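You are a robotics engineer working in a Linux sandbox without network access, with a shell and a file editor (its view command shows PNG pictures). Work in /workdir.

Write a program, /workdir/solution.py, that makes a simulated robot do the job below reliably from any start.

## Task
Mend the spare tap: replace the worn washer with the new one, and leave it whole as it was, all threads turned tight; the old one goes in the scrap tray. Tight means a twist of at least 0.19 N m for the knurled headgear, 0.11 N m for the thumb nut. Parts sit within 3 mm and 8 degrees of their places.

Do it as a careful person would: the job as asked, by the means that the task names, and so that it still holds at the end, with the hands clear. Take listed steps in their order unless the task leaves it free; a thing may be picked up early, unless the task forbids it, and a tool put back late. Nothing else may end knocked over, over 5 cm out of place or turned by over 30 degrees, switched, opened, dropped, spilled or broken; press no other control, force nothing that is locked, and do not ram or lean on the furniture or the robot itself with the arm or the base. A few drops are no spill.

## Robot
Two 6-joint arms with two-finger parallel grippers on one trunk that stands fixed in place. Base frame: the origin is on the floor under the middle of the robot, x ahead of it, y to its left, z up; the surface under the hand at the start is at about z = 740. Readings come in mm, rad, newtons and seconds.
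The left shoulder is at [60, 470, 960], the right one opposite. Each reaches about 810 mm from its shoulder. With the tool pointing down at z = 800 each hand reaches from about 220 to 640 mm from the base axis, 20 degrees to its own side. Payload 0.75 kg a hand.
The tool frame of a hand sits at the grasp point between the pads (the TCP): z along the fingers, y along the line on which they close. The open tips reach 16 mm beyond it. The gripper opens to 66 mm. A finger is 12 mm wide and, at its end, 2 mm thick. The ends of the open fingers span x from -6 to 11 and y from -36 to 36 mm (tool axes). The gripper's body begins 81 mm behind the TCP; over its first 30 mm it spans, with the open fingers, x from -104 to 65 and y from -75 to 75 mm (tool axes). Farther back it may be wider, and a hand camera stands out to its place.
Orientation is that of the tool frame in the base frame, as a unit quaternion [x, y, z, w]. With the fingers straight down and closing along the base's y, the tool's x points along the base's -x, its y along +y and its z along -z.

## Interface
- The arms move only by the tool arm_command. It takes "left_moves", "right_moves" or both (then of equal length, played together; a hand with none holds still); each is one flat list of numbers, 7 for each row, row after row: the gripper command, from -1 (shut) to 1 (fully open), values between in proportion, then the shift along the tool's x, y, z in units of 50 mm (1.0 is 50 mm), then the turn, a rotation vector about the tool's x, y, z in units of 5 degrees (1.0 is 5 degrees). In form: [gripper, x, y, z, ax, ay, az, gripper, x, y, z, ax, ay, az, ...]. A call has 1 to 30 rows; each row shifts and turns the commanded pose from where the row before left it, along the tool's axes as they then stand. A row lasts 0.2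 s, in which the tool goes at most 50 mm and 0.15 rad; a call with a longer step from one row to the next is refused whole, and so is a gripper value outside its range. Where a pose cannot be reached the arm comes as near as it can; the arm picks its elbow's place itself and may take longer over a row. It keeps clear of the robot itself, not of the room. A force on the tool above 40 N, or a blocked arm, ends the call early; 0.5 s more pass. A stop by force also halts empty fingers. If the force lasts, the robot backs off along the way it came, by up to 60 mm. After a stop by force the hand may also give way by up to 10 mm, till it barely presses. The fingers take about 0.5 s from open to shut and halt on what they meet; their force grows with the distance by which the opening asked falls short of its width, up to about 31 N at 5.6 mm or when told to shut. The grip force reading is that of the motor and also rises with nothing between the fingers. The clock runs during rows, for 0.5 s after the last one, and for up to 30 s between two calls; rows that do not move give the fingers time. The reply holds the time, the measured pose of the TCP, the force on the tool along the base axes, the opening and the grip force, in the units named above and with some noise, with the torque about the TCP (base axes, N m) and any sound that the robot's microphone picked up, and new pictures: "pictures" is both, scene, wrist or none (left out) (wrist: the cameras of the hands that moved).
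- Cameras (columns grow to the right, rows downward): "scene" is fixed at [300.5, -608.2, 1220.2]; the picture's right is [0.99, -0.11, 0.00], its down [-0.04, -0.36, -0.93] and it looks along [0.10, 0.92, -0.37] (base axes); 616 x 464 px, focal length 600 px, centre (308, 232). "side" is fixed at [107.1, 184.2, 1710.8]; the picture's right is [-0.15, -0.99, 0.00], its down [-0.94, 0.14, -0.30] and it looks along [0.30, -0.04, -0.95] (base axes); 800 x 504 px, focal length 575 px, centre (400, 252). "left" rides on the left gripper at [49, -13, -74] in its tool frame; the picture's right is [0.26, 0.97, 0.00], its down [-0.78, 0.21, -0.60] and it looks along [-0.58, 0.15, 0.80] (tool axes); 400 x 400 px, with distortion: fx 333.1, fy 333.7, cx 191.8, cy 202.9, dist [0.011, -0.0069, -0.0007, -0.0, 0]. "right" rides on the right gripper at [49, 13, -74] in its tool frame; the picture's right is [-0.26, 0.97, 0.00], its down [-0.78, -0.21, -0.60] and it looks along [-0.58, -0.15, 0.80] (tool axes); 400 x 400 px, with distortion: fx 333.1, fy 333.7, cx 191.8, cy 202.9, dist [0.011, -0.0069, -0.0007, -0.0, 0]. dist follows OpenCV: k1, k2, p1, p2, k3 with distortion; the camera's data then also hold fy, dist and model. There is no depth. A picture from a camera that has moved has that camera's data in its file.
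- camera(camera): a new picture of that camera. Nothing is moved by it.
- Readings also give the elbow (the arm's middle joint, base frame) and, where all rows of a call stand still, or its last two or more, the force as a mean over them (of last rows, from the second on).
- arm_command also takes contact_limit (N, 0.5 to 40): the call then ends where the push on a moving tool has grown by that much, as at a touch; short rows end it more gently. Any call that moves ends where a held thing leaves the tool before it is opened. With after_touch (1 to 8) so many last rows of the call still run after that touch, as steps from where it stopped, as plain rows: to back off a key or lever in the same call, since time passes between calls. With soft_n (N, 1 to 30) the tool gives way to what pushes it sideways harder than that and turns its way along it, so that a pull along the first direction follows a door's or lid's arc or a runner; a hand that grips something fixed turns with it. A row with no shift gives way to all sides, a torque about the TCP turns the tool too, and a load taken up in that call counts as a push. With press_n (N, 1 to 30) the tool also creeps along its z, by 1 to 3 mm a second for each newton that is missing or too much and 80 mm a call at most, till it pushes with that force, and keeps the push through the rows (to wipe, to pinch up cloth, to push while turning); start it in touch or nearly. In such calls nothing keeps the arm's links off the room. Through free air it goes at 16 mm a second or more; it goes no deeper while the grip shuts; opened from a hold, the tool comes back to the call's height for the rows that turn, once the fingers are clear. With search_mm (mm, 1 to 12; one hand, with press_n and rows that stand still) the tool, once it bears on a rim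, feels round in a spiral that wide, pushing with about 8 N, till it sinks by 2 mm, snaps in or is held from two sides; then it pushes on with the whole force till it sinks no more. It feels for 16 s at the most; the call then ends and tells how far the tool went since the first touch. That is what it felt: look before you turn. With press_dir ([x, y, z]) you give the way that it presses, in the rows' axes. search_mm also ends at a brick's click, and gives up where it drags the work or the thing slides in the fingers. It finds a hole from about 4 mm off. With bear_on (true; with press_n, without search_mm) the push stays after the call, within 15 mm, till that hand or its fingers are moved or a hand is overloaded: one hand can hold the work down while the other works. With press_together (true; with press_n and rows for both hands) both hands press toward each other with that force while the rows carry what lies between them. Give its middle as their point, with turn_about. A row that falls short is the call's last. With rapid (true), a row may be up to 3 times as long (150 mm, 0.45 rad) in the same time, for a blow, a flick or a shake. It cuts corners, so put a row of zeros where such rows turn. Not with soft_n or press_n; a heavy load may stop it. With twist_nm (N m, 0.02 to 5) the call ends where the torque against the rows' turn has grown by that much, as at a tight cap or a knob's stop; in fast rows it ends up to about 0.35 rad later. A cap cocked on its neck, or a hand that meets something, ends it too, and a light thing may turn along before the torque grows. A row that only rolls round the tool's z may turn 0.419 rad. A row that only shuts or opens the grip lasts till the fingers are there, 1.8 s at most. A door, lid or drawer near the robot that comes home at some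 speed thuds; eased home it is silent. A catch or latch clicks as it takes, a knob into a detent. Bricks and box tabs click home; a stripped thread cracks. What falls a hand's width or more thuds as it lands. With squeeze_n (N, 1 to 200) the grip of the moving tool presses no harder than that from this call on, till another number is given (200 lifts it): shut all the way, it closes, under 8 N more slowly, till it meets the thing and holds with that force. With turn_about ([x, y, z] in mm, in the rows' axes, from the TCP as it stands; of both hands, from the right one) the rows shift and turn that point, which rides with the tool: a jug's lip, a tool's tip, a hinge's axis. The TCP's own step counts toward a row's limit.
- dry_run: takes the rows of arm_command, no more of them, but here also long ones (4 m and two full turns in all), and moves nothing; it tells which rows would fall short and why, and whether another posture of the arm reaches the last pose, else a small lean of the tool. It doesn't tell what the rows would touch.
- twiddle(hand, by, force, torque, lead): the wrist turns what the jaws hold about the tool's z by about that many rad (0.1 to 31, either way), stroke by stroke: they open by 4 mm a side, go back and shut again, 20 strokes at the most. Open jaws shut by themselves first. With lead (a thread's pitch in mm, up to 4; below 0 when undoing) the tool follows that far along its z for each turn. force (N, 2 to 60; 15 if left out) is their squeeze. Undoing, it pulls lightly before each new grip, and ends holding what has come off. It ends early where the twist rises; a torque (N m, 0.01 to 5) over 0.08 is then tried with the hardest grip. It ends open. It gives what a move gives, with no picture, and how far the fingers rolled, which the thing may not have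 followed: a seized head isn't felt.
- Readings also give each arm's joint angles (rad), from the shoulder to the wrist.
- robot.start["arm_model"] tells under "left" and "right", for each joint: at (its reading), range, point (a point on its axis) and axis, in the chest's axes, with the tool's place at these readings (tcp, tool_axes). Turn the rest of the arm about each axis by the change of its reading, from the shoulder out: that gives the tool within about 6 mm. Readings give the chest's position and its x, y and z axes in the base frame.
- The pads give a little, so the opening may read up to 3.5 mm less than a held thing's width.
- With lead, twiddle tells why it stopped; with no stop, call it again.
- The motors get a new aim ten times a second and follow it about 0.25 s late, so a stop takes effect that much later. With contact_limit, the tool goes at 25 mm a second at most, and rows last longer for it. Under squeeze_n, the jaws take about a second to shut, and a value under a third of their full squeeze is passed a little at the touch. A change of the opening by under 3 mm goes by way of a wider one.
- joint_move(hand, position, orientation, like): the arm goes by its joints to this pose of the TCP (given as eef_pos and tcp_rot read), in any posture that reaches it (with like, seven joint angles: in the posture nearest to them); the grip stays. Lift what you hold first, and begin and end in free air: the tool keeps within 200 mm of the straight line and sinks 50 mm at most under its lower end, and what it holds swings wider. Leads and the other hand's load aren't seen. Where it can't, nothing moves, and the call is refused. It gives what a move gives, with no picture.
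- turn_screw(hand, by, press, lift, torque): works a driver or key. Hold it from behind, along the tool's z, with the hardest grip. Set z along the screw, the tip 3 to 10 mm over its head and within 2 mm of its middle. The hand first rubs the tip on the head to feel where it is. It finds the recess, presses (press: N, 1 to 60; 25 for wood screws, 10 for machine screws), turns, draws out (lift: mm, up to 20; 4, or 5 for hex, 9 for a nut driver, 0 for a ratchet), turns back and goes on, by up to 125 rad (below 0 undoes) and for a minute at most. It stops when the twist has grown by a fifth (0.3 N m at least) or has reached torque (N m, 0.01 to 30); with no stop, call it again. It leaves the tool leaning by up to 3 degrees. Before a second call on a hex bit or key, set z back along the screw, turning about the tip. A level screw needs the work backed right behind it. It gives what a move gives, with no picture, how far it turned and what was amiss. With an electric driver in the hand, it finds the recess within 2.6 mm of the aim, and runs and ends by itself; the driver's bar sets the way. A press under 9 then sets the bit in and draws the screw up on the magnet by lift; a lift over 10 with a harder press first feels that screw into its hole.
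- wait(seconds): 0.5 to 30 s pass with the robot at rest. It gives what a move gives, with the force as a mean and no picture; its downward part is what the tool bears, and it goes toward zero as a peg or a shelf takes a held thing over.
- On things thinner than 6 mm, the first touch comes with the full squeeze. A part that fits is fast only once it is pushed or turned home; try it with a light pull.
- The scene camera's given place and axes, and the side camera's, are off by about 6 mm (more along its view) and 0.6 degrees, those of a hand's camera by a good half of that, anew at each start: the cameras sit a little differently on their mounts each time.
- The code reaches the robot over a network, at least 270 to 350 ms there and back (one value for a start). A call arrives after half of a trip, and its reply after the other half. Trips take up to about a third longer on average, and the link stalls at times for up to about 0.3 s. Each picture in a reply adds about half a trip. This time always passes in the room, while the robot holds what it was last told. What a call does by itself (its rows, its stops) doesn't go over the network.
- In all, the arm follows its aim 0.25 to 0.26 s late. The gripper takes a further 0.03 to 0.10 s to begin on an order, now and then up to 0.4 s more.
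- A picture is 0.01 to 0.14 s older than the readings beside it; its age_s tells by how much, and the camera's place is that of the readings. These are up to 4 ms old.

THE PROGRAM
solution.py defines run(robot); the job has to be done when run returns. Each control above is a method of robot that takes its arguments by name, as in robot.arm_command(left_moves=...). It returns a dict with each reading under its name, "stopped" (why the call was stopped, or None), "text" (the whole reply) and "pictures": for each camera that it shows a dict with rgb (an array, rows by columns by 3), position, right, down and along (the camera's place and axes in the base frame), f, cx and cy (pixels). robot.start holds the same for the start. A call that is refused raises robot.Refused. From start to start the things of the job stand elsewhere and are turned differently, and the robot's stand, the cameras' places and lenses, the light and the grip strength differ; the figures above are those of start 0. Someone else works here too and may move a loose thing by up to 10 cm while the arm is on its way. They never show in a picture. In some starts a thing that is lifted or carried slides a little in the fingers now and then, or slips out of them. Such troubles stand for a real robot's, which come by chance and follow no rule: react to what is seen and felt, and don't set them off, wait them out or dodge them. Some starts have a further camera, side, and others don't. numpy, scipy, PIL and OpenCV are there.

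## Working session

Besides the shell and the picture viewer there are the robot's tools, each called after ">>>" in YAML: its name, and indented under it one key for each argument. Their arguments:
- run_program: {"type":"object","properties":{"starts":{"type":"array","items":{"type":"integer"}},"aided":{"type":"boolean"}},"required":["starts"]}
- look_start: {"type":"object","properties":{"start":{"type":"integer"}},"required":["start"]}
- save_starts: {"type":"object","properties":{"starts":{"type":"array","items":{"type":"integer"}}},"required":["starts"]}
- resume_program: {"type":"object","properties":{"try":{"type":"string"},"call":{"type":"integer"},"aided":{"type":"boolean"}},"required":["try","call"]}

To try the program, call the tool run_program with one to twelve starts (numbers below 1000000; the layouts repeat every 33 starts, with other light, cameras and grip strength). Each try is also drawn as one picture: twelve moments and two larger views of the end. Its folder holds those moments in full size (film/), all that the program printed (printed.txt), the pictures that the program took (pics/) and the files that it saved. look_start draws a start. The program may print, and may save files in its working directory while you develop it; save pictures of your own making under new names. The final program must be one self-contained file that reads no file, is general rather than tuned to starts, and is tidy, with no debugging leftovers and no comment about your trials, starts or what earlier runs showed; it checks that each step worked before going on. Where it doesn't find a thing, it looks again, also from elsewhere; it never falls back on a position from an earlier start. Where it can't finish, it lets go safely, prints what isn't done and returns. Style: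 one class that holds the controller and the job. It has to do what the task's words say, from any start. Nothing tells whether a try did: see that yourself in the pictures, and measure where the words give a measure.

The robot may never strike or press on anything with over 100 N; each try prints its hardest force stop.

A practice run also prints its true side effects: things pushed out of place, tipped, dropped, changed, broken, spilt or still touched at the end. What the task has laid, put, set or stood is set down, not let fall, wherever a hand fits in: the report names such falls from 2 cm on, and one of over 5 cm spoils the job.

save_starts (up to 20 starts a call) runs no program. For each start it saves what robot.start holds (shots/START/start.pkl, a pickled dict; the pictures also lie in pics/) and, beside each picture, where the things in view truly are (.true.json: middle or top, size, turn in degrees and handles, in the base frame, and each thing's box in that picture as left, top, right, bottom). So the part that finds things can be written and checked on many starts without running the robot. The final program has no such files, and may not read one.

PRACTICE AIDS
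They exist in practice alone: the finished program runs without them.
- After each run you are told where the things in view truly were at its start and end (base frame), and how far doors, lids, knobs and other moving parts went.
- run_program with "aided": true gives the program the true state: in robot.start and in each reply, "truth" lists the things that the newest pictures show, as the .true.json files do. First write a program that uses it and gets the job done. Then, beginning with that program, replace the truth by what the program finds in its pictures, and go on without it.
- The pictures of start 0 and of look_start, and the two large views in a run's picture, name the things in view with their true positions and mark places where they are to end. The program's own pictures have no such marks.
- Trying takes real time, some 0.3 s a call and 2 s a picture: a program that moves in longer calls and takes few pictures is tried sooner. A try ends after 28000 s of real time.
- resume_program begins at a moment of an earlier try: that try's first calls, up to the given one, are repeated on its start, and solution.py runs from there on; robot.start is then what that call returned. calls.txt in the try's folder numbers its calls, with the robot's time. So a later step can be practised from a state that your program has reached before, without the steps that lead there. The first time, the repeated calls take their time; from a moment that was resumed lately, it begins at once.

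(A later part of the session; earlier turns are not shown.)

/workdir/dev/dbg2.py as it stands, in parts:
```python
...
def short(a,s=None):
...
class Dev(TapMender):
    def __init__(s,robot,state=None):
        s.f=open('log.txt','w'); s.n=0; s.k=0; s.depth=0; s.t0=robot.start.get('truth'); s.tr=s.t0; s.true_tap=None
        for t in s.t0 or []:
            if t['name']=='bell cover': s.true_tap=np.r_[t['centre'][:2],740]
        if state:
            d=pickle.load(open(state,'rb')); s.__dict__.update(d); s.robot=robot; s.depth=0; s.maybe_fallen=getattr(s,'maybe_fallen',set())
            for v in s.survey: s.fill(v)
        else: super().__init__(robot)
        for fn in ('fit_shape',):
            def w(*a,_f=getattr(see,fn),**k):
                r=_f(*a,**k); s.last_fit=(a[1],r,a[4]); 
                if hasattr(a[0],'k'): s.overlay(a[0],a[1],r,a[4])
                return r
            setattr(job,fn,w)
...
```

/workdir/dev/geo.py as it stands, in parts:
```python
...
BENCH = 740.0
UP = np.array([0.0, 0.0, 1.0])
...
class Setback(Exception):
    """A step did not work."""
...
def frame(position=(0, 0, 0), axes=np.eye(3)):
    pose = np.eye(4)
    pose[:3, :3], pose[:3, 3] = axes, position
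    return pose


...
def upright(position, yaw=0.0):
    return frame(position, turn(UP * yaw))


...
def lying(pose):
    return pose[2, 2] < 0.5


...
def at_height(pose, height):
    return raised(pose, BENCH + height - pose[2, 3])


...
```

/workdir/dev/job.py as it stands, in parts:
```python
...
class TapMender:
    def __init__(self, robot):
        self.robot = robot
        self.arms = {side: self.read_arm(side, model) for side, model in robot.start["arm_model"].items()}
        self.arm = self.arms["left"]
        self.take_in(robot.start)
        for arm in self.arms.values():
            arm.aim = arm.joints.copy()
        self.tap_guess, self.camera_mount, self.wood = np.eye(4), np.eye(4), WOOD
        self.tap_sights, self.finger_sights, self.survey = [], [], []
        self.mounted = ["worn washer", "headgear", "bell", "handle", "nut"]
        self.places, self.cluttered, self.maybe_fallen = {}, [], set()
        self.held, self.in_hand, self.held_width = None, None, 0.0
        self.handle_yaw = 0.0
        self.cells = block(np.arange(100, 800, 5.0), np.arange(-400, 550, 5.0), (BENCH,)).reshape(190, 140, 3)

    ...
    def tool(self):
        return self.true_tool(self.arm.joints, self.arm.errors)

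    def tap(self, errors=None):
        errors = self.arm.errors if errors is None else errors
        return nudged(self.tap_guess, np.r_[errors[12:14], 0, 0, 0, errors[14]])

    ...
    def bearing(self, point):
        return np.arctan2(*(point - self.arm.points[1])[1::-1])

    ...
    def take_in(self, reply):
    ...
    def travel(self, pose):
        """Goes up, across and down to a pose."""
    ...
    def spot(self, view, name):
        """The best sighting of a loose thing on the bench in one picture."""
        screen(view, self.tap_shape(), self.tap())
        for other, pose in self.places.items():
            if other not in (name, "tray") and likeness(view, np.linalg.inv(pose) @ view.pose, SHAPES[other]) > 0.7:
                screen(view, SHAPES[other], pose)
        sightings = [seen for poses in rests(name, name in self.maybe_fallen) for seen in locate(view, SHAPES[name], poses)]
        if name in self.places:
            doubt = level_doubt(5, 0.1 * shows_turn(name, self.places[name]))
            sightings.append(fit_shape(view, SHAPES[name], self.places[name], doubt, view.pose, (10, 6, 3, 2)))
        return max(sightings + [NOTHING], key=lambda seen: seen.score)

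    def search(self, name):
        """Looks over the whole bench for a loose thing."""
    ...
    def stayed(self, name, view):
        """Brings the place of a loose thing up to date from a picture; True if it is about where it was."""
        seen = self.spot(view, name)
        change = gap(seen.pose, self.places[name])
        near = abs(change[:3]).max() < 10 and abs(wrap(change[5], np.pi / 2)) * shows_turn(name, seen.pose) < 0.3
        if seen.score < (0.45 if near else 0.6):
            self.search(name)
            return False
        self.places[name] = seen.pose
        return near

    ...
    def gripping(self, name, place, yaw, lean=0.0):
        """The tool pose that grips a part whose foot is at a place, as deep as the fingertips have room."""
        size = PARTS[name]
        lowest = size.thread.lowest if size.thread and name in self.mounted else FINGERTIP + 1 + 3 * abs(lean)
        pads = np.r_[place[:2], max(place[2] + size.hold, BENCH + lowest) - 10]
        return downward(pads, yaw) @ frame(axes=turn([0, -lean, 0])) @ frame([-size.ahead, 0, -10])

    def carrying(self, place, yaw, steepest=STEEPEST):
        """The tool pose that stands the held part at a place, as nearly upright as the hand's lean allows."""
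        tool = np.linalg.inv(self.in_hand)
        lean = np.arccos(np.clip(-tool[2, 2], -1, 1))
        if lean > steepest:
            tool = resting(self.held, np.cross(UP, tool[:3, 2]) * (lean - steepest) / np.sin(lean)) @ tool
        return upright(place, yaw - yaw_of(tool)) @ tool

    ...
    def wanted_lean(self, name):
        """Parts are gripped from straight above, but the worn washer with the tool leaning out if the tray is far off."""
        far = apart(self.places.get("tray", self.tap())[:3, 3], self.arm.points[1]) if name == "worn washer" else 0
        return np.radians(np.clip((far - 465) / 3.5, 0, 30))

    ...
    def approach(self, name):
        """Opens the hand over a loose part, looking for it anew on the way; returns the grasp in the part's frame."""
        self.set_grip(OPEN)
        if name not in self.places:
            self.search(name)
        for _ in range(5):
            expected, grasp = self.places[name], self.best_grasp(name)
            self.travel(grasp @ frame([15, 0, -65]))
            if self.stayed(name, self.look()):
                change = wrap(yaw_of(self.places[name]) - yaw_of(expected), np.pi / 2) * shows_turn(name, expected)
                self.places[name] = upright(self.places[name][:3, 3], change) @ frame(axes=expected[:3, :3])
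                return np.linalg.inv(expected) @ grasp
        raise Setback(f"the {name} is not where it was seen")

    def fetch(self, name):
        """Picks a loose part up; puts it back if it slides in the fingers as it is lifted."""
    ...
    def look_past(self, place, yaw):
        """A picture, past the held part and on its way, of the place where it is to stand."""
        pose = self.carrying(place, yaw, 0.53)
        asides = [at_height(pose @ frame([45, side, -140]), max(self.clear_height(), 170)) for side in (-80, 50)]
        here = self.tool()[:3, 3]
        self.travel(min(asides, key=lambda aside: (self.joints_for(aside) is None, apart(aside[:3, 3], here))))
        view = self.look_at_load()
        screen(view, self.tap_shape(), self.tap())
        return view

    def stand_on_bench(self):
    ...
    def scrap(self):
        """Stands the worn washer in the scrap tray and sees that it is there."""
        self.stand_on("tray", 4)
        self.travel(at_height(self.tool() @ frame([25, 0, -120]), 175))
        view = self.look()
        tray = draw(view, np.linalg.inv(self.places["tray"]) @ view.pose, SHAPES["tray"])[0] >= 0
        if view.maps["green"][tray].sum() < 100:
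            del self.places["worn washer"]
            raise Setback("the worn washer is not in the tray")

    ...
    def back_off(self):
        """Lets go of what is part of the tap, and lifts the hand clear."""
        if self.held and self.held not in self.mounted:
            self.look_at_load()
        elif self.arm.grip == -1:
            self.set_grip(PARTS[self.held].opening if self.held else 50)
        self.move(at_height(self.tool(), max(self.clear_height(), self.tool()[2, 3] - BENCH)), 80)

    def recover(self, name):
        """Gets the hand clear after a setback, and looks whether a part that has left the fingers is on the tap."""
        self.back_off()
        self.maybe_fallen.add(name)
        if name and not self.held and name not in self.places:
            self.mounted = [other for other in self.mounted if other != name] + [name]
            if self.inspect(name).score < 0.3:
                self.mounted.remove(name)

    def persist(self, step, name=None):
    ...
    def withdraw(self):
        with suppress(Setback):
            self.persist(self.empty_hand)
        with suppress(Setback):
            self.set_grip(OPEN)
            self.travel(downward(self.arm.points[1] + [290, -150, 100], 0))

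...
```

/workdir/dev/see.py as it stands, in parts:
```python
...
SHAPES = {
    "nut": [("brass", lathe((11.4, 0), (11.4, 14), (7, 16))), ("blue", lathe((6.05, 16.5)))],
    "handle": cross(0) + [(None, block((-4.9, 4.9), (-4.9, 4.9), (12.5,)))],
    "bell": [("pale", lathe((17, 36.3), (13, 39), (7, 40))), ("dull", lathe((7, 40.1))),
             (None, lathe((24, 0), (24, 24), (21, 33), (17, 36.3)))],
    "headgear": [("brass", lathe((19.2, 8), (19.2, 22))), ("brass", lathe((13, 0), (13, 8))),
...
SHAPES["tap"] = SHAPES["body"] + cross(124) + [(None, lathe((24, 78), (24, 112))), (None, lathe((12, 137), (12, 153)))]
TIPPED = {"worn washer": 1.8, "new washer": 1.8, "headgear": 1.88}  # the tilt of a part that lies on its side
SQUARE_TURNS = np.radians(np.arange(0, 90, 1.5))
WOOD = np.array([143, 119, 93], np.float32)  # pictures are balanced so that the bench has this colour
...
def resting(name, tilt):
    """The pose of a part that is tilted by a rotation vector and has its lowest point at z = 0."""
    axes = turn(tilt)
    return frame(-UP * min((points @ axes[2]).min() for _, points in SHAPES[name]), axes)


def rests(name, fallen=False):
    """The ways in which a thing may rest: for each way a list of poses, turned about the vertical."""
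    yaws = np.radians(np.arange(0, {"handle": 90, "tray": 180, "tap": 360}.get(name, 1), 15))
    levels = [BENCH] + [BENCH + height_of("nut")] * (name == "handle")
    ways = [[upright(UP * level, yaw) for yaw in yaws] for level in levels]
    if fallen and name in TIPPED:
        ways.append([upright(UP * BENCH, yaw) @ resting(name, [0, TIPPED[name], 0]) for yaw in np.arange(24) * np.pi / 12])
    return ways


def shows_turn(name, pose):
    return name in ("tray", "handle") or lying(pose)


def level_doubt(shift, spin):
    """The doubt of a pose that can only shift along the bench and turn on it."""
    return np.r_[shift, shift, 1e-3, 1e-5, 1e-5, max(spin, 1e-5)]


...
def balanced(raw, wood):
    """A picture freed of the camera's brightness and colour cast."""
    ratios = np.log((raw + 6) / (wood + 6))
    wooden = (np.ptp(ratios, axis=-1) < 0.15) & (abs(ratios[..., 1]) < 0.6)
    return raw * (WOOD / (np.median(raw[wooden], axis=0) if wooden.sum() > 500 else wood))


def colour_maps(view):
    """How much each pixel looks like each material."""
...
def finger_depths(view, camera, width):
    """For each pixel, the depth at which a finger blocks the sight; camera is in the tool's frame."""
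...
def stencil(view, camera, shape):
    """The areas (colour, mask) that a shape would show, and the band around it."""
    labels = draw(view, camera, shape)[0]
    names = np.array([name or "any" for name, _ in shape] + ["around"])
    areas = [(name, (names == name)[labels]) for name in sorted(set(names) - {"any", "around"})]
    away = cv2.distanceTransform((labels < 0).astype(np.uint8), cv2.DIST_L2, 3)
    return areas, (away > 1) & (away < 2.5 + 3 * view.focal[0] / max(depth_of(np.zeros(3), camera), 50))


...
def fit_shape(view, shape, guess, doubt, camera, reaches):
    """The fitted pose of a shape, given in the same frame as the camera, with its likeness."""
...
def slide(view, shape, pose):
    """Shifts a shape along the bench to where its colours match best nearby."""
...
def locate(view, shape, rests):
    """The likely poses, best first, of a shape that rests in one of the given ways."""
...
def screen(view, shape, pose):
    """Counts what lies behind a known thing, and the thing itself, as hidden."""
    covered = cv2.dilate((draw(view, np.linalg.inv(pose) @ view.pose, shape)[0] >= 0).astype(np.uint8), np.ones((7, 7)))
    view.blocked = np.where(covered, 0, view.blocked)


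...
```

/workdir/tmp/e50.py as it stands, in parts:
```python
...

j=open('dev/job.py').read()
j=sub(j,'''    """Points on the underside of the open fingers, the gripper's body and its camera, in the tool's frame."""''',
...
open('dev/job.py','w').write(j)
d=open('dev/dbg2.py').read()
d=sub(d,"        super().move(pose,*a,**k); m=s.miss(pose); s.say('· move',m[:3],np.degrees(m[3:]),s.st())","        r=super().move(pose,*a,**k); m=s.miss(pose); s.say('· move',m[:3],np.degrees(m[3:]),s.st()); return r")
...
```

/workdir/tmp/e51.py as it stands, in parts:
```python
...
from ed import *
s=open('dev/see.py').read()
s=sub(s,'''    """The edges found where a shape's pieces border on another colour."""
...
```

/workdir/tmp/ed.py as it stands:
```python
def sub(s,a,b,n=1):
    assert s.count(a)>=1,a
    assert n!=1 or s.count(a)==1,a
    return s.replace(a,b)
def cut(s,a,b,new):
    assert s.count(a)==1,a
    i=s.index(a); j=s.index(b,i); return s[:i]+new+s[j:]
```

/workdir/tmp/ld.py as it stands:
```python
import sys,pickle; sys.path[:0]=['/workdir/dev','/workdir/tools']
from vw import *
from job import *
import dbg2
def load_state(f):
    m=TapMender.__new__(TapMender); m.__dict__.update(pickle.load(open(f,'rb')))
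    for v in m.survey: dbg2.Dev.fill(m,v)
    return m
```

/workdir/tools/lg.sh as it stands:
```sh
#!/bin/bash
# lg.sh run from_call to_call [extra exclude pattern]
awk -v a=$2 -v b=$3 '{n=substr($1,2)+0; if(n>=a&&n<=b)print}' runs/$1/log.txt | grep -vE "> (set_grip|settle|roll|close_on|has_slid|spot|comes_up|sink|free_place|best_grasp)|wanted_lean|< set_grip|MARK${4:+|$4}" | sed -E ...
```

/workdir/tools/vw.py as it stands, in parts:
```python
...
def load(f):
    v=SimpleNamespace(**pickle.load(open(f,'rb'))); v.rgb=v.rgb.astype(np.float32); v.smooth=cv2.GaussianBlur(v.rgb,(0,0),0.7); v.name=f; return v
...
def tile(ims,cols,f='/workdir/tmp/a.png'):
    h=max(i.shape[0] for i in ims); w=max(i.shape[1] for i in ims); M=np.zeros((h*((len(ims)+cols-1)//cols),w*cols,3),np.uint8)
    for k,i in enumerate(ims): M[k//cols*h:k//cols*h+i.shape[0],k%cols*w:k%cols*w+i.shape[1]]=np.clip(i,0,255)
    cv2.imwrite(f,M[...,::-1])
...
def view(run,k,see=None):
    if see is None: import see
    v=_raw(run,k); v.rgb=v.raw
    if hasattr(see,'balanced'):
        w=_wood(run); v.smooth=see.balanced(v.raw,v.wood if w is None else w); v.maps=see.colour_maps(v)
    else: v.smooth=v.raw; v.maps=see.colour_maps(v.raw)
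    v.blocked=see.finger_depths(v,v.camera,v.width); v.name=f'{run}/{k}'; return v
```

```bash
cd /workdir && tools/lg.sh 046_start38 223 260 | cut -c1-170; ls runs/046_start38 | grep ^v; python3 - <<'E'
import sys; sys.path.insert(0,'/workdir/tools')
from vw import *
import glob
ims=[]
for f in sorted(glob.glob('/workdir/runs/046_start38/v*.pkl')):
    d=pickle.load(open(f,'rb')); ims.append(d['raw'].astype(np.float32)); print([(t['name'],t['tilt']) for t in d['tr'] if t['name']=='thumb nut'])
tile(ims,4)
E
```

```text
223 > take_off worn washer
223 > fetch worn washer
223 > approach worn washer
224 > search worn washer
225 move [-1.31 4.72 4.31] <[-32.15 41.07 306.58] y-68> j-0.35 F[1.7 -3. -0.4] Mz 0.0 w 66.1
226 look 28 worn washer [-34.9 124.6] z-7.0 y140.0 t103
226 < spot {pose=<[-55.54 133.14 14.09] y-28 l[49.33 -26.08]> score=0.85} 
226 < best_grasp <[-24.93 116.96 16.7] y-28 l[-15.32 8.1]> 
227 move [-3.66 2. -1.91] <[-16.65 112.61 114.96] y-28> j0.14 F[-1.1 2. 1.8] Mz -0.02 w 66.1
228 move [-1.48 0.34 -0.49] <[-18.75 114.15 83.69] y-28> j0.14 F[-0.7 0.4 0.1] Mz 0.05 w 66.1
229 look 29 worn washer [-34.9 124.6] z-7.0 y140.0 t103
229 > stayed worn washer view29
229 < spot {pose=<[-52.23 133.17 14.09] y-27 l[49.61 -25.55]> score=0.95} 
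229 < stayed True 
229 < approach <[-340.11 -95.66 -706.88] y-0 l[57.12 -0.]> 
231 move [-0.53 0.78 0.03] <[-20.93 116.52 37.66] y-27> j0.13 F[-0.4 2.1 -0.7] Mz -0.02 w 30.1
232 move [-9.7 0.38 -4.95] <[-11.87 117.09 21.7] y-27> j0.12 F[-0.2 0.4 1.7] Mz -0.02 w 30.1
233 look 30 worn washer [-34.9 124.6] z-7.0 y140.0 t103
234 move [-3.86 0.5 0.94] <[-16.94 117.22 15.78] y-27> j0.12 F[6. -4.6 2.4] Mz -0.05 w 30.1
235 trim [0.24 -0.76 0.01] <[-20.85 118.43 16.65] y-27> j0.11 F[-1.5 2. 0.9] Mz 0.07 w 30.1
236 < close_on in_hand [30.76 -0.25 13.19] tilt [-57.05 -0.23] part <[-51.49 133.55 14.09] y-27 l[49.57 -25.62]> w 10.4 
237 look 31 worn washer [-34.9 125.6] z-7.0 y138.0 t103
238 move [0.83 -0.37 2.25] <[-22.53 118.91 39.44] y-27> j0.12 F[3.4 -1. -2.5] Mz -0.12 w 10.4
238 > look_at_load
239 look 32 worn washer [-35.9 126.6] z15.0 y137.0 t103
239 < look_at_load view32 in_hand [31.27 0.23 13.36]
239 > scrap
239 > stand_on tray 4
239 > look_past [385.8 257.42 744.] 0.47
240 move [0.87 2.02 2.47] <[-23.34 116.95 138.26] y-27> j0.15 F[2.9 -2.6 -0.9] Mz -0.07 w 10.4
242 move [0.99 -0.51 -0.03] <[-46.89 166.02 169.97] y26> j1.81 F[2.2 -2.3 0.4] Mz 0.0 w 10.4
242 > look_at_load
243 look 33 worn washer [-49.3 163.8] z132.0 y33.0 t54 | tray [57.7 164.1] z0.0 y-88.0 t0
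243 < look_at_load view33 in_hand [31.27 0.23 13.36]
243 < look_past view33 
243 > stayed tray view33
243 < spot {pose=<[55.44 165.58 -0.] y2 l[0. -0.]> score=0.78} 
243 < stayed True 
243 > stand [385.14 261.24 744.] 0.47
244 move [4.45 -0.65 2.29] <[63.32 171.81 138.58] y27> j1.97 F[-2.8 3. -0.9] Mz -0.11 w 10.4
245 move [0.48 -2.37 -0.69] <[66.97 173.39 79.18] y27> j2.19 F[-0.1 -0.2 0.] Mz 0.06 w 10.4
245 > let_down [385.14 261.24 744.] 0.47
246 move [-1.16 0.58 -0.34] <[68.72 170.56 52.77] y27> j2.28 F[0.7 -2. -1.9] Mz 0.1 w 10.4
247 move [0.9 -1.95 2.75] <[66.63 173.17 45.68] y27> j2.31 F[0. 2.4 -2.7] Mz -0.04 w 10.4
247 trim [0.9 -1.95 2.75] <[66.63 173.17 45.68] y27> j2.31 F[0. 2.4 -2.7] Mz -0.04 w 10.4
248 move [-0.61 -1.78 -0.94] <[67.96 172.92 42.45] y27> j2.33 F[-0.5 -0.5 0.9] Mz 0.1 w 10.4
248 trim [-0.61 -1.78 -0.94] <[67.96 172.92 42.45] y27> j2.33 F[-0.5 -0.5 0.9] Mz 0.1 w 10.4
248 < sink 0.94 
250 move [1.03 0.34 0.29] <[66.94 172.52 72.19] y27> j2.22 F[-0.8 -0.4 -0.5] Mz 0.06 w 30.4
251 move [0.89 -0.13 -0.59] <[66.08 172.65 113.61] y27> j2.06 F[0. 0.9 -1.5] Mz -0.02 w 30.4
252 move [2.03 -1.33 1.61] <[-25.24 127.79 173.36] y27> j2.04 F[-0.4 -0.5 -0.9] Mz 0.13 w 30.4
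253 look 34 tray [58.7 163.] z0.0 y-88.0 t0
253 > withdraw
253 > empty_hand
253 > back_off
254 move [-0.19 -0.13 -0.31] <[-25.05 127.9 173.66] y27> j2.04 F[0.25 -0.57 -0.01] Mz -0.09 w 30.4
257 move [0.89 2.58 -0.58] <[19.44 221.82 320.38] y-0> j0.38 F[-0.8 -1.1 -0.6] Mz 0.03 w 66.1
v028.pkl
v029.pkl
v030.pkl
v031.pkl
v032.pkl
v033.pkl
v034.pkl
[('thumb nut', 0)]
[('thumb nut', 0)]
[('thumb nut', 89)]
[('thumb nut', 90)]
[('thumb nut', 90)]
[('thumb nut', 90)]
[('thumb nut', 90)]
```

View /workdir/tmp/a.png

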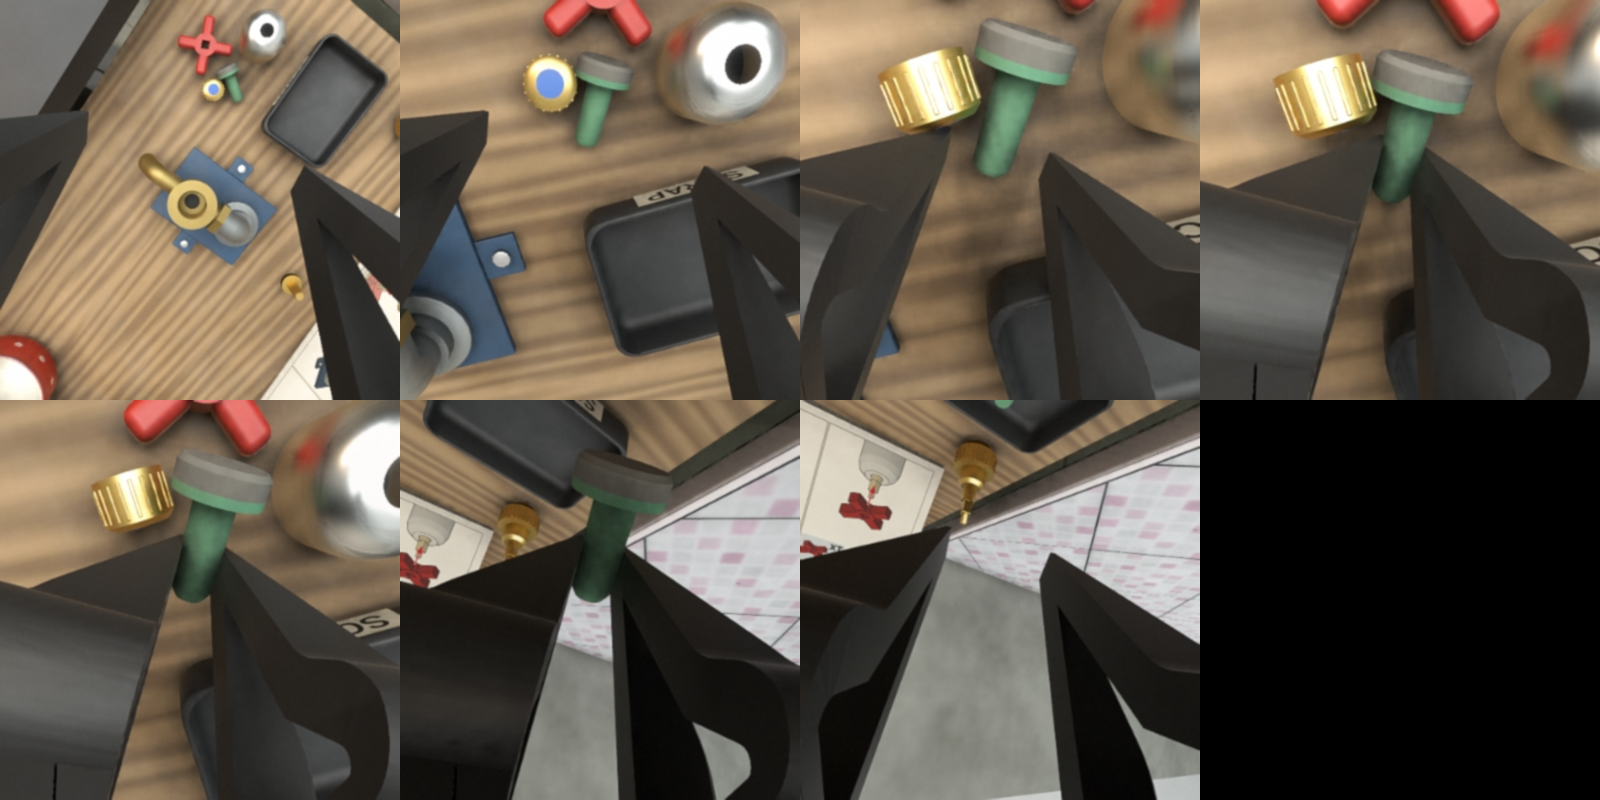

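```bash
cd /workdir && cat > tmp/e52.py <<'E'
import sys; sys.path.insert(0,'/workdir/tmp')
from ed import *
s=open('dev/see.py').read()
s=cut(s,'TIPPED =','SQUARE_TURNS','''TIPPED = {"worn washer": [1.8], "new washer": [1.8], "headgear": [1.88], "nut": [np.pi / 2, np.pi]}  # tilts after a fall
''')
s=sub(s,'''    if fallen and name in TIPPED:
        ways.append([upright(UP * BENCH, yaw) @ resting(name, [0, TIPPED[name], 0]) for yaw in np.arange(24) * np.pi / 12])
''','''    for tilt in TIPPED.get(name, []) * fallen:
        pose = resting(name, [0, tilt, 0])
        ways.append([upright(UP * BENCH, np.radians(yaw)) @ pose for yaw in range(180, 540, 15 if shows_turn(name, pose) else 360)])
''')
s=sub(s,'return name in ("tray", "handle") or lying(pose)','return name in ("tray", "handle") or abs(pose[2, 2]) < 0.5')
s=sub(s,'''    away = cv2.distanceTransform''','''    areas = [(name, area) for name, area in areas if name == shape[0][0] or area.sum() > 12]
    away = cv2.distanceTransform''')
open('dev/see.py','w').write(s)
j=open('dev/job.py').read()
j=sub(j,'self.places, self.cluttered, self.maybe_fallen = {}, [], set()','self.places, self.cluttered, self.upset = {}, [], False')
j=sub(j,'rests(name, name in self.maybe_fallen)','rests(name, self.upset)')
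j=sub(j,'''        self.back_off()
        self.maybe_fallen.add(name)
''','''        self.upset |= name is not None
        self.back_off()
''')
j=sub(j,'pose = self.carrying(place, yaw, 0.53)','pose = self.carrying(place, yaw, self.wanted_lean(self.held) + 0.1)')
j=sub(j,'''        for _ in range(5):
            place = self.places[base][:3, 3] + UP * level
''','''        for _ in range(5):
            if lying(self.places[base]):
                self.stand_on_bench()
                self.fetch(base)
                raise Setback(f"the {base} had fallen over")
            place = self.places[base][:3, 3] + UP * level
''')
j=sub(j,'''        self.travel(at_height(self.tool() @ frame([25, 0, -120]), 175))
''','''        middle = self.places["tray"][:3, 3]
        above = self.gripping("worn washer", middle, self.bearing(middle), self.wanted_lean("worn washer"))
        self.travel(at_height(above @ frame([25, 0, -120]), 175))
''')
j=sub(j,'''abs(change[:3]).max() < 10 and abs(wrap''','''abs(change[:3]).max() < 10 and np.hypot(*change[3:5]) < 0.5 and abs(wrap''') if False else j
open('dev/job.py','w').write(j)
d=open('dev/dbg2.py').read()
d=sub(d,"s.maybe_fallen=getattr(s,'maybe_fallen',set())","s.upset=getattr(s,'upset',False)")
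open('dev/dbg2.py','w').write(d)
E
python3 tmp/e52.py
cat > tmp/marg.py <<'E'
import sys,re,glob; sys.path.insert(0,'/workdir/tmp')
from ld import *
from multiprocessing import Pool
def one(run):
    out=[]
    for l in open(f'runs/{run}/log.txt'):
        mm=re.search(r'> stayed (.*) view(\d+)',l)
        if not mm or mm.group(1) not in TIPPED: continue
        name,k=mm.group(1),int(mm.group(2))
        v=view(run,k); m=TapMender.__new__(TapMender); m.places=dict(v.places); m.mounted=v.mounted; m.tap=lambda: v.tap; m.upset=False
        if v.held: screen(v,SHAPES[v.held],v.tool@v.in_hand)
        a=m.spot(v,name)
        ls=[max([s.score for s in locate(v,SHAPES[name],p)]+[0]) for p in rests(name,True)[1:]]
        out.append((run,name,k,v.held,round(a.score,2),np.round(ls,2).tolist()))
    return out
if __name__=='__main__':
    runs=[r[5:] for r in sorted(glob.glob('runs/044*'))]
    R=sum(Pool(2).map(one,runs),[])
    for name in TIPPED:
        for held in (None,'handle'):
            print(name,held,[(r[4],*r[5]) for r in R if r[1]==name and r[3]==held])
E
time python3 tmp/marg.py
```

```text
worn washer None []
worn washer handle []
new washer None [(0.96, 0.79), (0.94, 0.55), (0.94, 0.72), (0.96, 0.77), (0.96, 0.48), (0.96, 0.61), (0.55, 0.52), (0.96, 0.74), (0.95, 0.85), (0.96, 0.38), (0.97, 0.76), (0.95, 0.72)]
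new washer handle []
headgear None [(0.95, 0.91), (0.92, 0.88), (0.93, 0.85), (0.94, 0.87), (0.93, 0.85), (0.94, 0.85), (0.95, 0.9), (0.94, 0.89), (0.94, 0.87), (0.94, 0.85), (0.95, 0.88), (0.95, 0.88), (0.96, 0.83), (0.95, 0.92), (0.96, 0.92), (0.94, 0.92)]
headgear handle []
nut None [(0.88, 0.57, 0.66), (0.86, 0.51, 0.62), (0.87, 0.54, 0.62), (0.88, 0.55, 0.64), (0.86, 0.58, 0.66), (0.86, 0.53, 0.64), (0.85, 0.0, 0.6), (0.83, 0.41, 0.57), (0.89, 0.58, 0.65), (0.85, 0.57, 0.65), (0.89, 0.57, 0.67), (0.85, 0.0, 0.61)]
nut handle [(0.81, 0.59, 0.62), (0.79, 0.57, 0.6), (0.78, 0.53, 0.55), (0.82, 0.57, 0.61), (0.78, 0.55, 0.6), (0.77, 0.56, 0.58), (0.79, 0.55, 0.57), (0.71, 0.32, 0.43), (0.82, 0.49, 0.59), (0.8, 0.55, 0.59), (0.83, 0.6, 0.64), (0.77, 0.51, 0.55)]
real	0m12.732s
user	0m22.126s
sys	0m0.549s
```

```bash
cd /workdir && tail -3 runs/045_start40/calls.txt; cat > solution.py <<'E'
import sys; sys.path.insert(0,'/workdir/dev')
from dbg2 import *
def run(robot):
    s=Dev(robot,'/workdir/runs/044_start40/state_216.pkl')
    s.take_in(robot.start); s.arm.aim=s.arm.joints+SAG; s.arm.grip=1.0; s.upset=True; s.n=396; s.k=72
    s.places={k:v for k,v in s.places.items() if k in('tray','worn washer')}
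    try:
        for name in ['handle','bell','nut','headgear']:
            s.search(name); print(name,short(s.places[name]))
        for name in ['new washer','headgear','bell','handle','nut']:
            s.persist(s.put_on,name); print('done',name,s.n)
    except Exception: print(traceback.format_exc()[-500:])
    s.withdraw()
E
```

```text
394 849.4 s arm_command
395 852.0 s arm_command
396 852.3 s camera
```

>>> resume_program:
  try: "045_start40"
  call: 396
  aided: true

```text
start 40: the program ran to its end; ended at 938 s after 43 calls; force stops 0; side effects: tp head is still touched; picture: runs/047_start40/film.png
truly, at the start (base frame, mm): new washer middle [242.0, -41.0, 759.0], turned -148.0 degrees; bell cover middle [336.0, 100.0, 838.0], turned -90.0 degrees; cross handle middle [336.0, 100.0, 870.0], turned -90.0 degrees; thumb nut middle [336.0, 100.0, 885.0], turned -90.0 degrees; scrap top [391.0, 265.0, 744.0], turned -88.0 degrees; scrap tray middle [391.0, 265.0, 753.0], turned -88.0 degrees; red tin middle [291.0, -235.0, 763.0], turned 0.0 degrees; yellow tin middle [471.0, -235.0, 763.0], turned 0.0 degrees; tap leaflet middle [622.0, 75.0, 873.0], turned -82.0 degrees; rice rack middle [331.0, -375.0, 755.0], turned -90.0 degrees
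truly, at the end (base frame, mm): new washer middle [275.0, 176.0, 750.0], turned 160.0 degrees; bell cover middle [306.0, 234.0, 760.0], turned -77.0 degrees; cross handle middle [299.0, 304.0, 746.0], turned -35.0 degrees; knurled headgear middle [204.0, 91.0, 754.0], turned -146.0 degrees; thumb nut middle [252.0, 252.0, 748.0], turned -93.0 degrees; worn washer middle [392.0, 263.0, 763.0], turned -68.0 degrees; scrap top [391.0, 265.0, 744.0], turned -88.0 degrees; scrap tray middle [391.0, 265.0, 753.0], turned -88.0 degrees; long spoon middle [234.0, -451.0, 757.0], turned -90.0 degrees; spoon rest middle [234.0, -448.0, 748.0], turned -90.0 degrees; rice rack middle [331.0, -375.0, 755.0], turned -90.0 degrees; red tin middle [291.0, -235.0, 763.0], turned 0.0 degrees; divider middle [341.0, -541.0, 755.0], turned -30.0 degrees; tiffin frame middle [446.0, -450.0, 820.0], turned -90.0 degrees; tap leaflet middle [622.0, 75.0, 873.0], turned -82.0 degrees; yellow tin middle [471.0, -235.0, 763.0], turned 0.0 degrees
handle <[294.65 310.38 740.  ] y55 l[ 0. -0.]>
Traceback (most recent call last):
  File "solution.py", line 9, in run
    s.search(name); print(name,short(s.places[name]))
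    ~~~~~~~~^^^^^^
  File "/workdir/dev/dbg2.py", line 79, in g
    r=f(s,*a,**k)
  File "/workdir/dev/job.py", line 301, in search
    raise Setback(f"the {name} is nowhere to be seen")
geo.Setback: the bell is nowhere to be seen
```

```bash
cd /workdir; tools/lg.sh 047_start40 390 445 | cut -c1-190 | head -90
```

```text
396 > search handle
397 move [-0.77 0.72 0.13] <[-29.86 40.44 310.74] y-67> j-0.28 F[-6. 6.6 -3.9] Mz 0.01 w 65.8
398 look 73 handle [-37.6 203.9] z0.0 y-35.0 t0
398 < spot {pose=<[-38.14 204.27 -0.] y54 l[0. -0.]> score=0.62} 
399 move [-0.57 -0.33 -2.09] <[49.86 121.33 313.01] y-51> j-0.28 F[-7.8 6.5 -2.7] Mz -0.03 w 65.8
400 look 74 handle [-37.6 203.9] z0.0 y-35.0 t0
400 < spot {pose=<[-38.97 204.95 -0.] y55 l[0. -0.]> score=0.65} 
401 move [1.91 0.79 4.07] <[-131.44 -14.27 306.76] y-83> j-0.27 F[-3.4 4.9 -4.2] Mz 0.06 w 65.8
402 look 75 handle [-37.6 203.9] z0.0 y-35.0 t0
402 < spot {pose=<[-53.99 -295.52 -0.] y15 l[-0. -0.]> score=0.47} 
403 move [0.61 0.31 -0.24] <[-240.21 -38.73 311.13] y-99> j-0.27 F[-0.3 -1.3 1.1] Mz 0.03 w 65.8
404 look 76 handle [-37.6 203.9] z0.0 y-35.0 t0
404 < spot {pose=<[-62.52 -307.12 -0.] y-1 l[-0. -0.]> score=0.52} 
405 move [-0.81 -1.09 -2.73] <[104.94 220.83 313.61] y-35> j-0.29 F[-9.3 4.2 -4.2] Mz -0.06 w 65.8
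406 look 77 handle [-37.6 203.9] z0.0 y-35.0 t0
406 < spot {pose=<[-38.88 205.57 -0.] y55 l[0. 0.]> score=0.61} 
406 > search bell
407 move [0.57 0.24 -0.76] <[-31.21 40.98 311.67] y-67> j-0.27 F[-6. 7.9 -3.2] Mz 0.01 w 65.8
408 look 78 bell [-30.4 133.9] z0.0 y-77.0 t0
408 < spot {pose=<[-333.62 -105.43 -740.] y-0 l[0. 0.]> score=0.00} 
409 move [-3.37 0.66 -0.04] <[52.71 120.25 310.91] y-51> j-0.28 F[1.8 -0.1 -0.5] Mz -0.11 w 65.8
410 look 79 bell [-30.4 133.9] z0.0 y-77.0 t0
410 < spot {pose=<[122.95 250.91 -0.] y-0 l[0. 0.]> score=0.00} 
411 move [0.94 1.14 1.37] <[-130.48 -14.55 309.5] y-83> j-0.27 F[-4.2 10.6 -4.4] Mz 0.1 w 65.8
412 look 80 bell [-30.4 133.9] z0.0 y-77.0 t0
412 < spot {pose=<[-333.62 -105.43 -740.] y-0 l[0. 0.]> score=0.00} 
413 move [-0.02 0.08 3.18] <[-239.55 -38.65 307.64] y-99> j-0.27 F[-0.1 7.9 -2.5] Mz 0.03 w 65.8
414 look 81 bell [-30.4 133.9] z0.0 y-77.0 t0
414 < spot {pose=<[-333.62 -105.43 -740.] y-0 l[0. 0.]> score=0.00} 
415 move [-0.27 0.04 -0.27] <[104.38 219.72 311.17] y-35> j-0.28 F[-9.3 3.9 -5.] Mz -0.1 w 65.8
416 look 82 bell [-30.4 133.9] z0.0 y-77.0 t0
416 < spot {pose=<[-333.62 -105.43 -740.] y-0 l[0. 0.]> score=0.00} 
417 move [-1.28 0.65 2.63] <[-83.37 112.54 248.26] y-67> j-0.28 F[3.2 -3.4 0.2] Mz -0.07 w 65.8
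418 look 83 bell [-30.4 133.9] z0.0 y-77.0 t0
418 < spot {pose=<[-333.62 -105.43 -740.] y-0 l[0. 0.]> score=0.00} 
419 move [0.98 -0.42 -1.29] <[-23.52 175.66 252.2] y-50> j-0.27 F[-3.6 2.5 -0.9] Mz -0.01 w 65.8
420 look 84 bell [-30.4 133.9] z0.0 y-77.0 t0
420 < spot {pose=<[-210.41 112.01 -0.] y-0 l[0. 0.]> score=0.00} 
421 move [0.3 -0.82 3.28] <[-161.72 71.49 247.55] y-82> j-0.27 F[-0.7 1.8 -2.5] Mz 0.11 w 65.8
422 look 85 bell [-30.4 133.9] z0.0 y-77.0 t0
422 < spot {pose=<[-333.62 -105.43 -740.] y-0 l[0. 0.]> score=0.00} 
423 move [-0.39 0.6 0.37] <[-246.7 50.72 250.54] y-99> j-0.27 F[0.6 -2.7 2.2] Mz 0.02 w 65.8
424 look 86 bell [-30.4 133.9] z0.0 y-77.0 t0
424 < spot {pose=<[-333.62 -105.43 -740.] y-0 l[0. 0.]> score=0.00} 
425 move [-1.75 1.08 -0.05] <[21.88 250.91 250.92] y-35> j-0.28 F[-1.5 0. -0.8] Mz -0.11 w 65.8
426 look 87 bell [-30.4 133.9] z0.0 y-77.0 t0
426 < spot {pose=<[-333.62 -105.43 -740.] y-0 l[0. 0.]> score=0.00} 
427 move [-0.49 1.28 2.35] <[-6.12 7.84 263.5] y-66> j-0.27 F[-1.5 3.4 -0.8] Mz 0.08 w 65.8
428 look 88 bell [-30.4 133.9] z0.0 y-77.0 t0
428 < spot {pose=<[-209.61 -3.78 -0.] y-0 l[0. 0.]> score=0.00} 
429 move [-1.64 -1.28 1.85] <[82.89 98.1 264.03] y-51> j-0.28 F[-7.7 5.8 -4.4] Mz 0.0 w 65.8
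430 look 89 bell [-30.4 133.9] z0.0 y-77.0 t0
430 < spot {pose=<[90.23 269.73 -0.] y-0 l[0. 0.]> score=0.00} 
431 move [2.02 1.94 -2.28] <[-117.34 -52.62 268.19] y-83> j-0.27 F[-1.5 2.1 1.3] Mz 0.04 w 65.8
432 look 90 bell [-30.4 133.9] z0.0 y-77.0 t0
432 < spot {pose=<[-333.62 -105.43 -740.] y-0 l[0. 0.]> score=0.00} 
433 move [1.47 -1.29 5.17] <[-237.72 -77.19 260.62] y-99> j-0.27 F[-1.1 10.3 -2.9] Mz 0.1 w 65.8
434 look 91 bell [-30.4 133.9] z0.0 y-77.0 t0
434 < spot {pose=<[-333.62 -105.43 -740.] y-0 l[0. 0.]> score=0.00} 
435 move [-1.03 -0.1 -2.84] <[142.43 205.51 268.76] y-35> j-0.28 F[-4.7 2.4 0.6] Mz -0.11 w 65.8
436 look 92 bell [-30.4 133.9] z0.0 y-77.0 t0
436 < spot {pose=<[-333.62 -105.43 -740.] y-0 l[0. 0.]> score=0.00} 
436 X search the bell is nowhere to be seen
436 > withdraw
436 > empty_hand
436 > back_off
437 move [-0.16 1.45 0.22] <[142.65 204.1 268.52] y-35> j-0.28 F[-11.94 4.52 -3.39] Mz -0.06 w 65.8
439 move [-0.51 0.2 1.69] <[17.01 214.46 318.31] y0> j0.46 F[2.9 -0.9 -0.5] Mz -0.07 w 65.8
```

View /workdir/runs/047_start40/film.png

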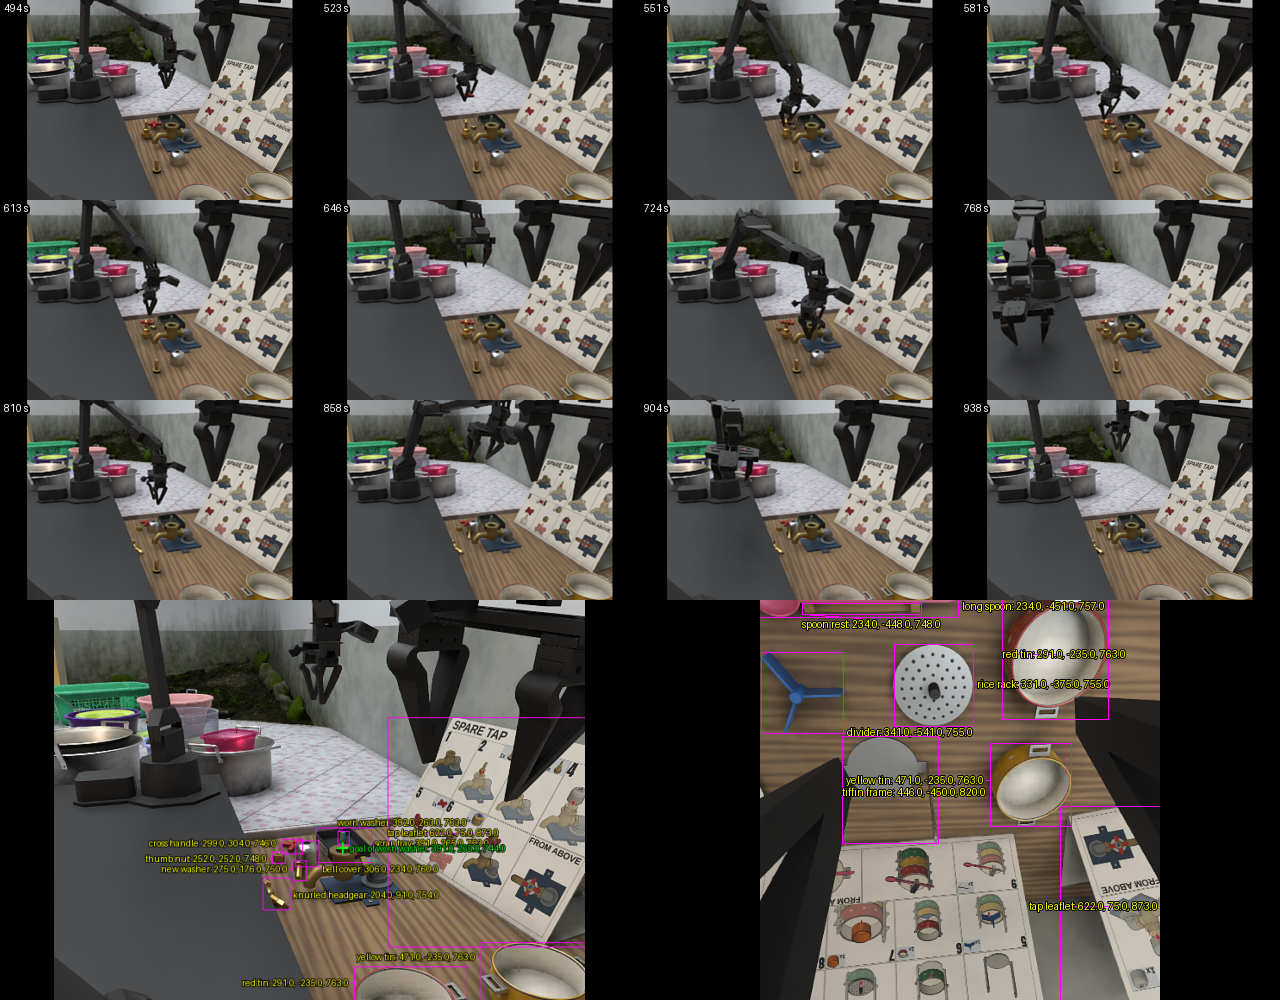

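```bash
cd /workdir && cat > tmp/b1.py <<'E'
import sys,time; sys.path.insert(0,'/workdir/tmp')
from ld import *
def V(run,k):
    v=SimpleNamespace(**pickle.load(open(f'runs/{run}/v{k:03d}.pkl','rb'))); v.raw=v.raw.astype(np.float32); v.rgb=v.raw
    v.smooth=balanced(v.raw,v.wood); v.maps=colour_maps(v); v.blocked=finger_depths(v,v.camera,v.width); return v
if __name__=='__main__':
  ims=[]
  for k in (78,79):
    v=V('047_start40',k); print(v.wood)
    ims+=[v.smooth,np.dstack([v.maps['red'],v.maps['pale'],v.maps['blue']])*255]
    print([(round(s.score,2),s.pose[:2,3].round()) for s in locate(v,SHAPES['bell'],rests('bell')[0])])
    g=upright(v.tap[:3,3]+[-30.4,133.9,0]); print(slide(v,SHAPES['bell'],g)[0],fit_shape(v,SHAPES['bell'],g,level_doubt(5,0),v.pose,(6,3,2)).score)
  tile(ims,4)
E
python3 tmp/b1.py
```

```text
[108.91 108.72  95.69]
[]
0.7119491696357727 0.6559010818388958
[108.91 108.72  95.69]
[(0.0, array([457., 356.])), (0.0, array([457., 233.]))]
0.6995163559913635 0.633092529852072
```

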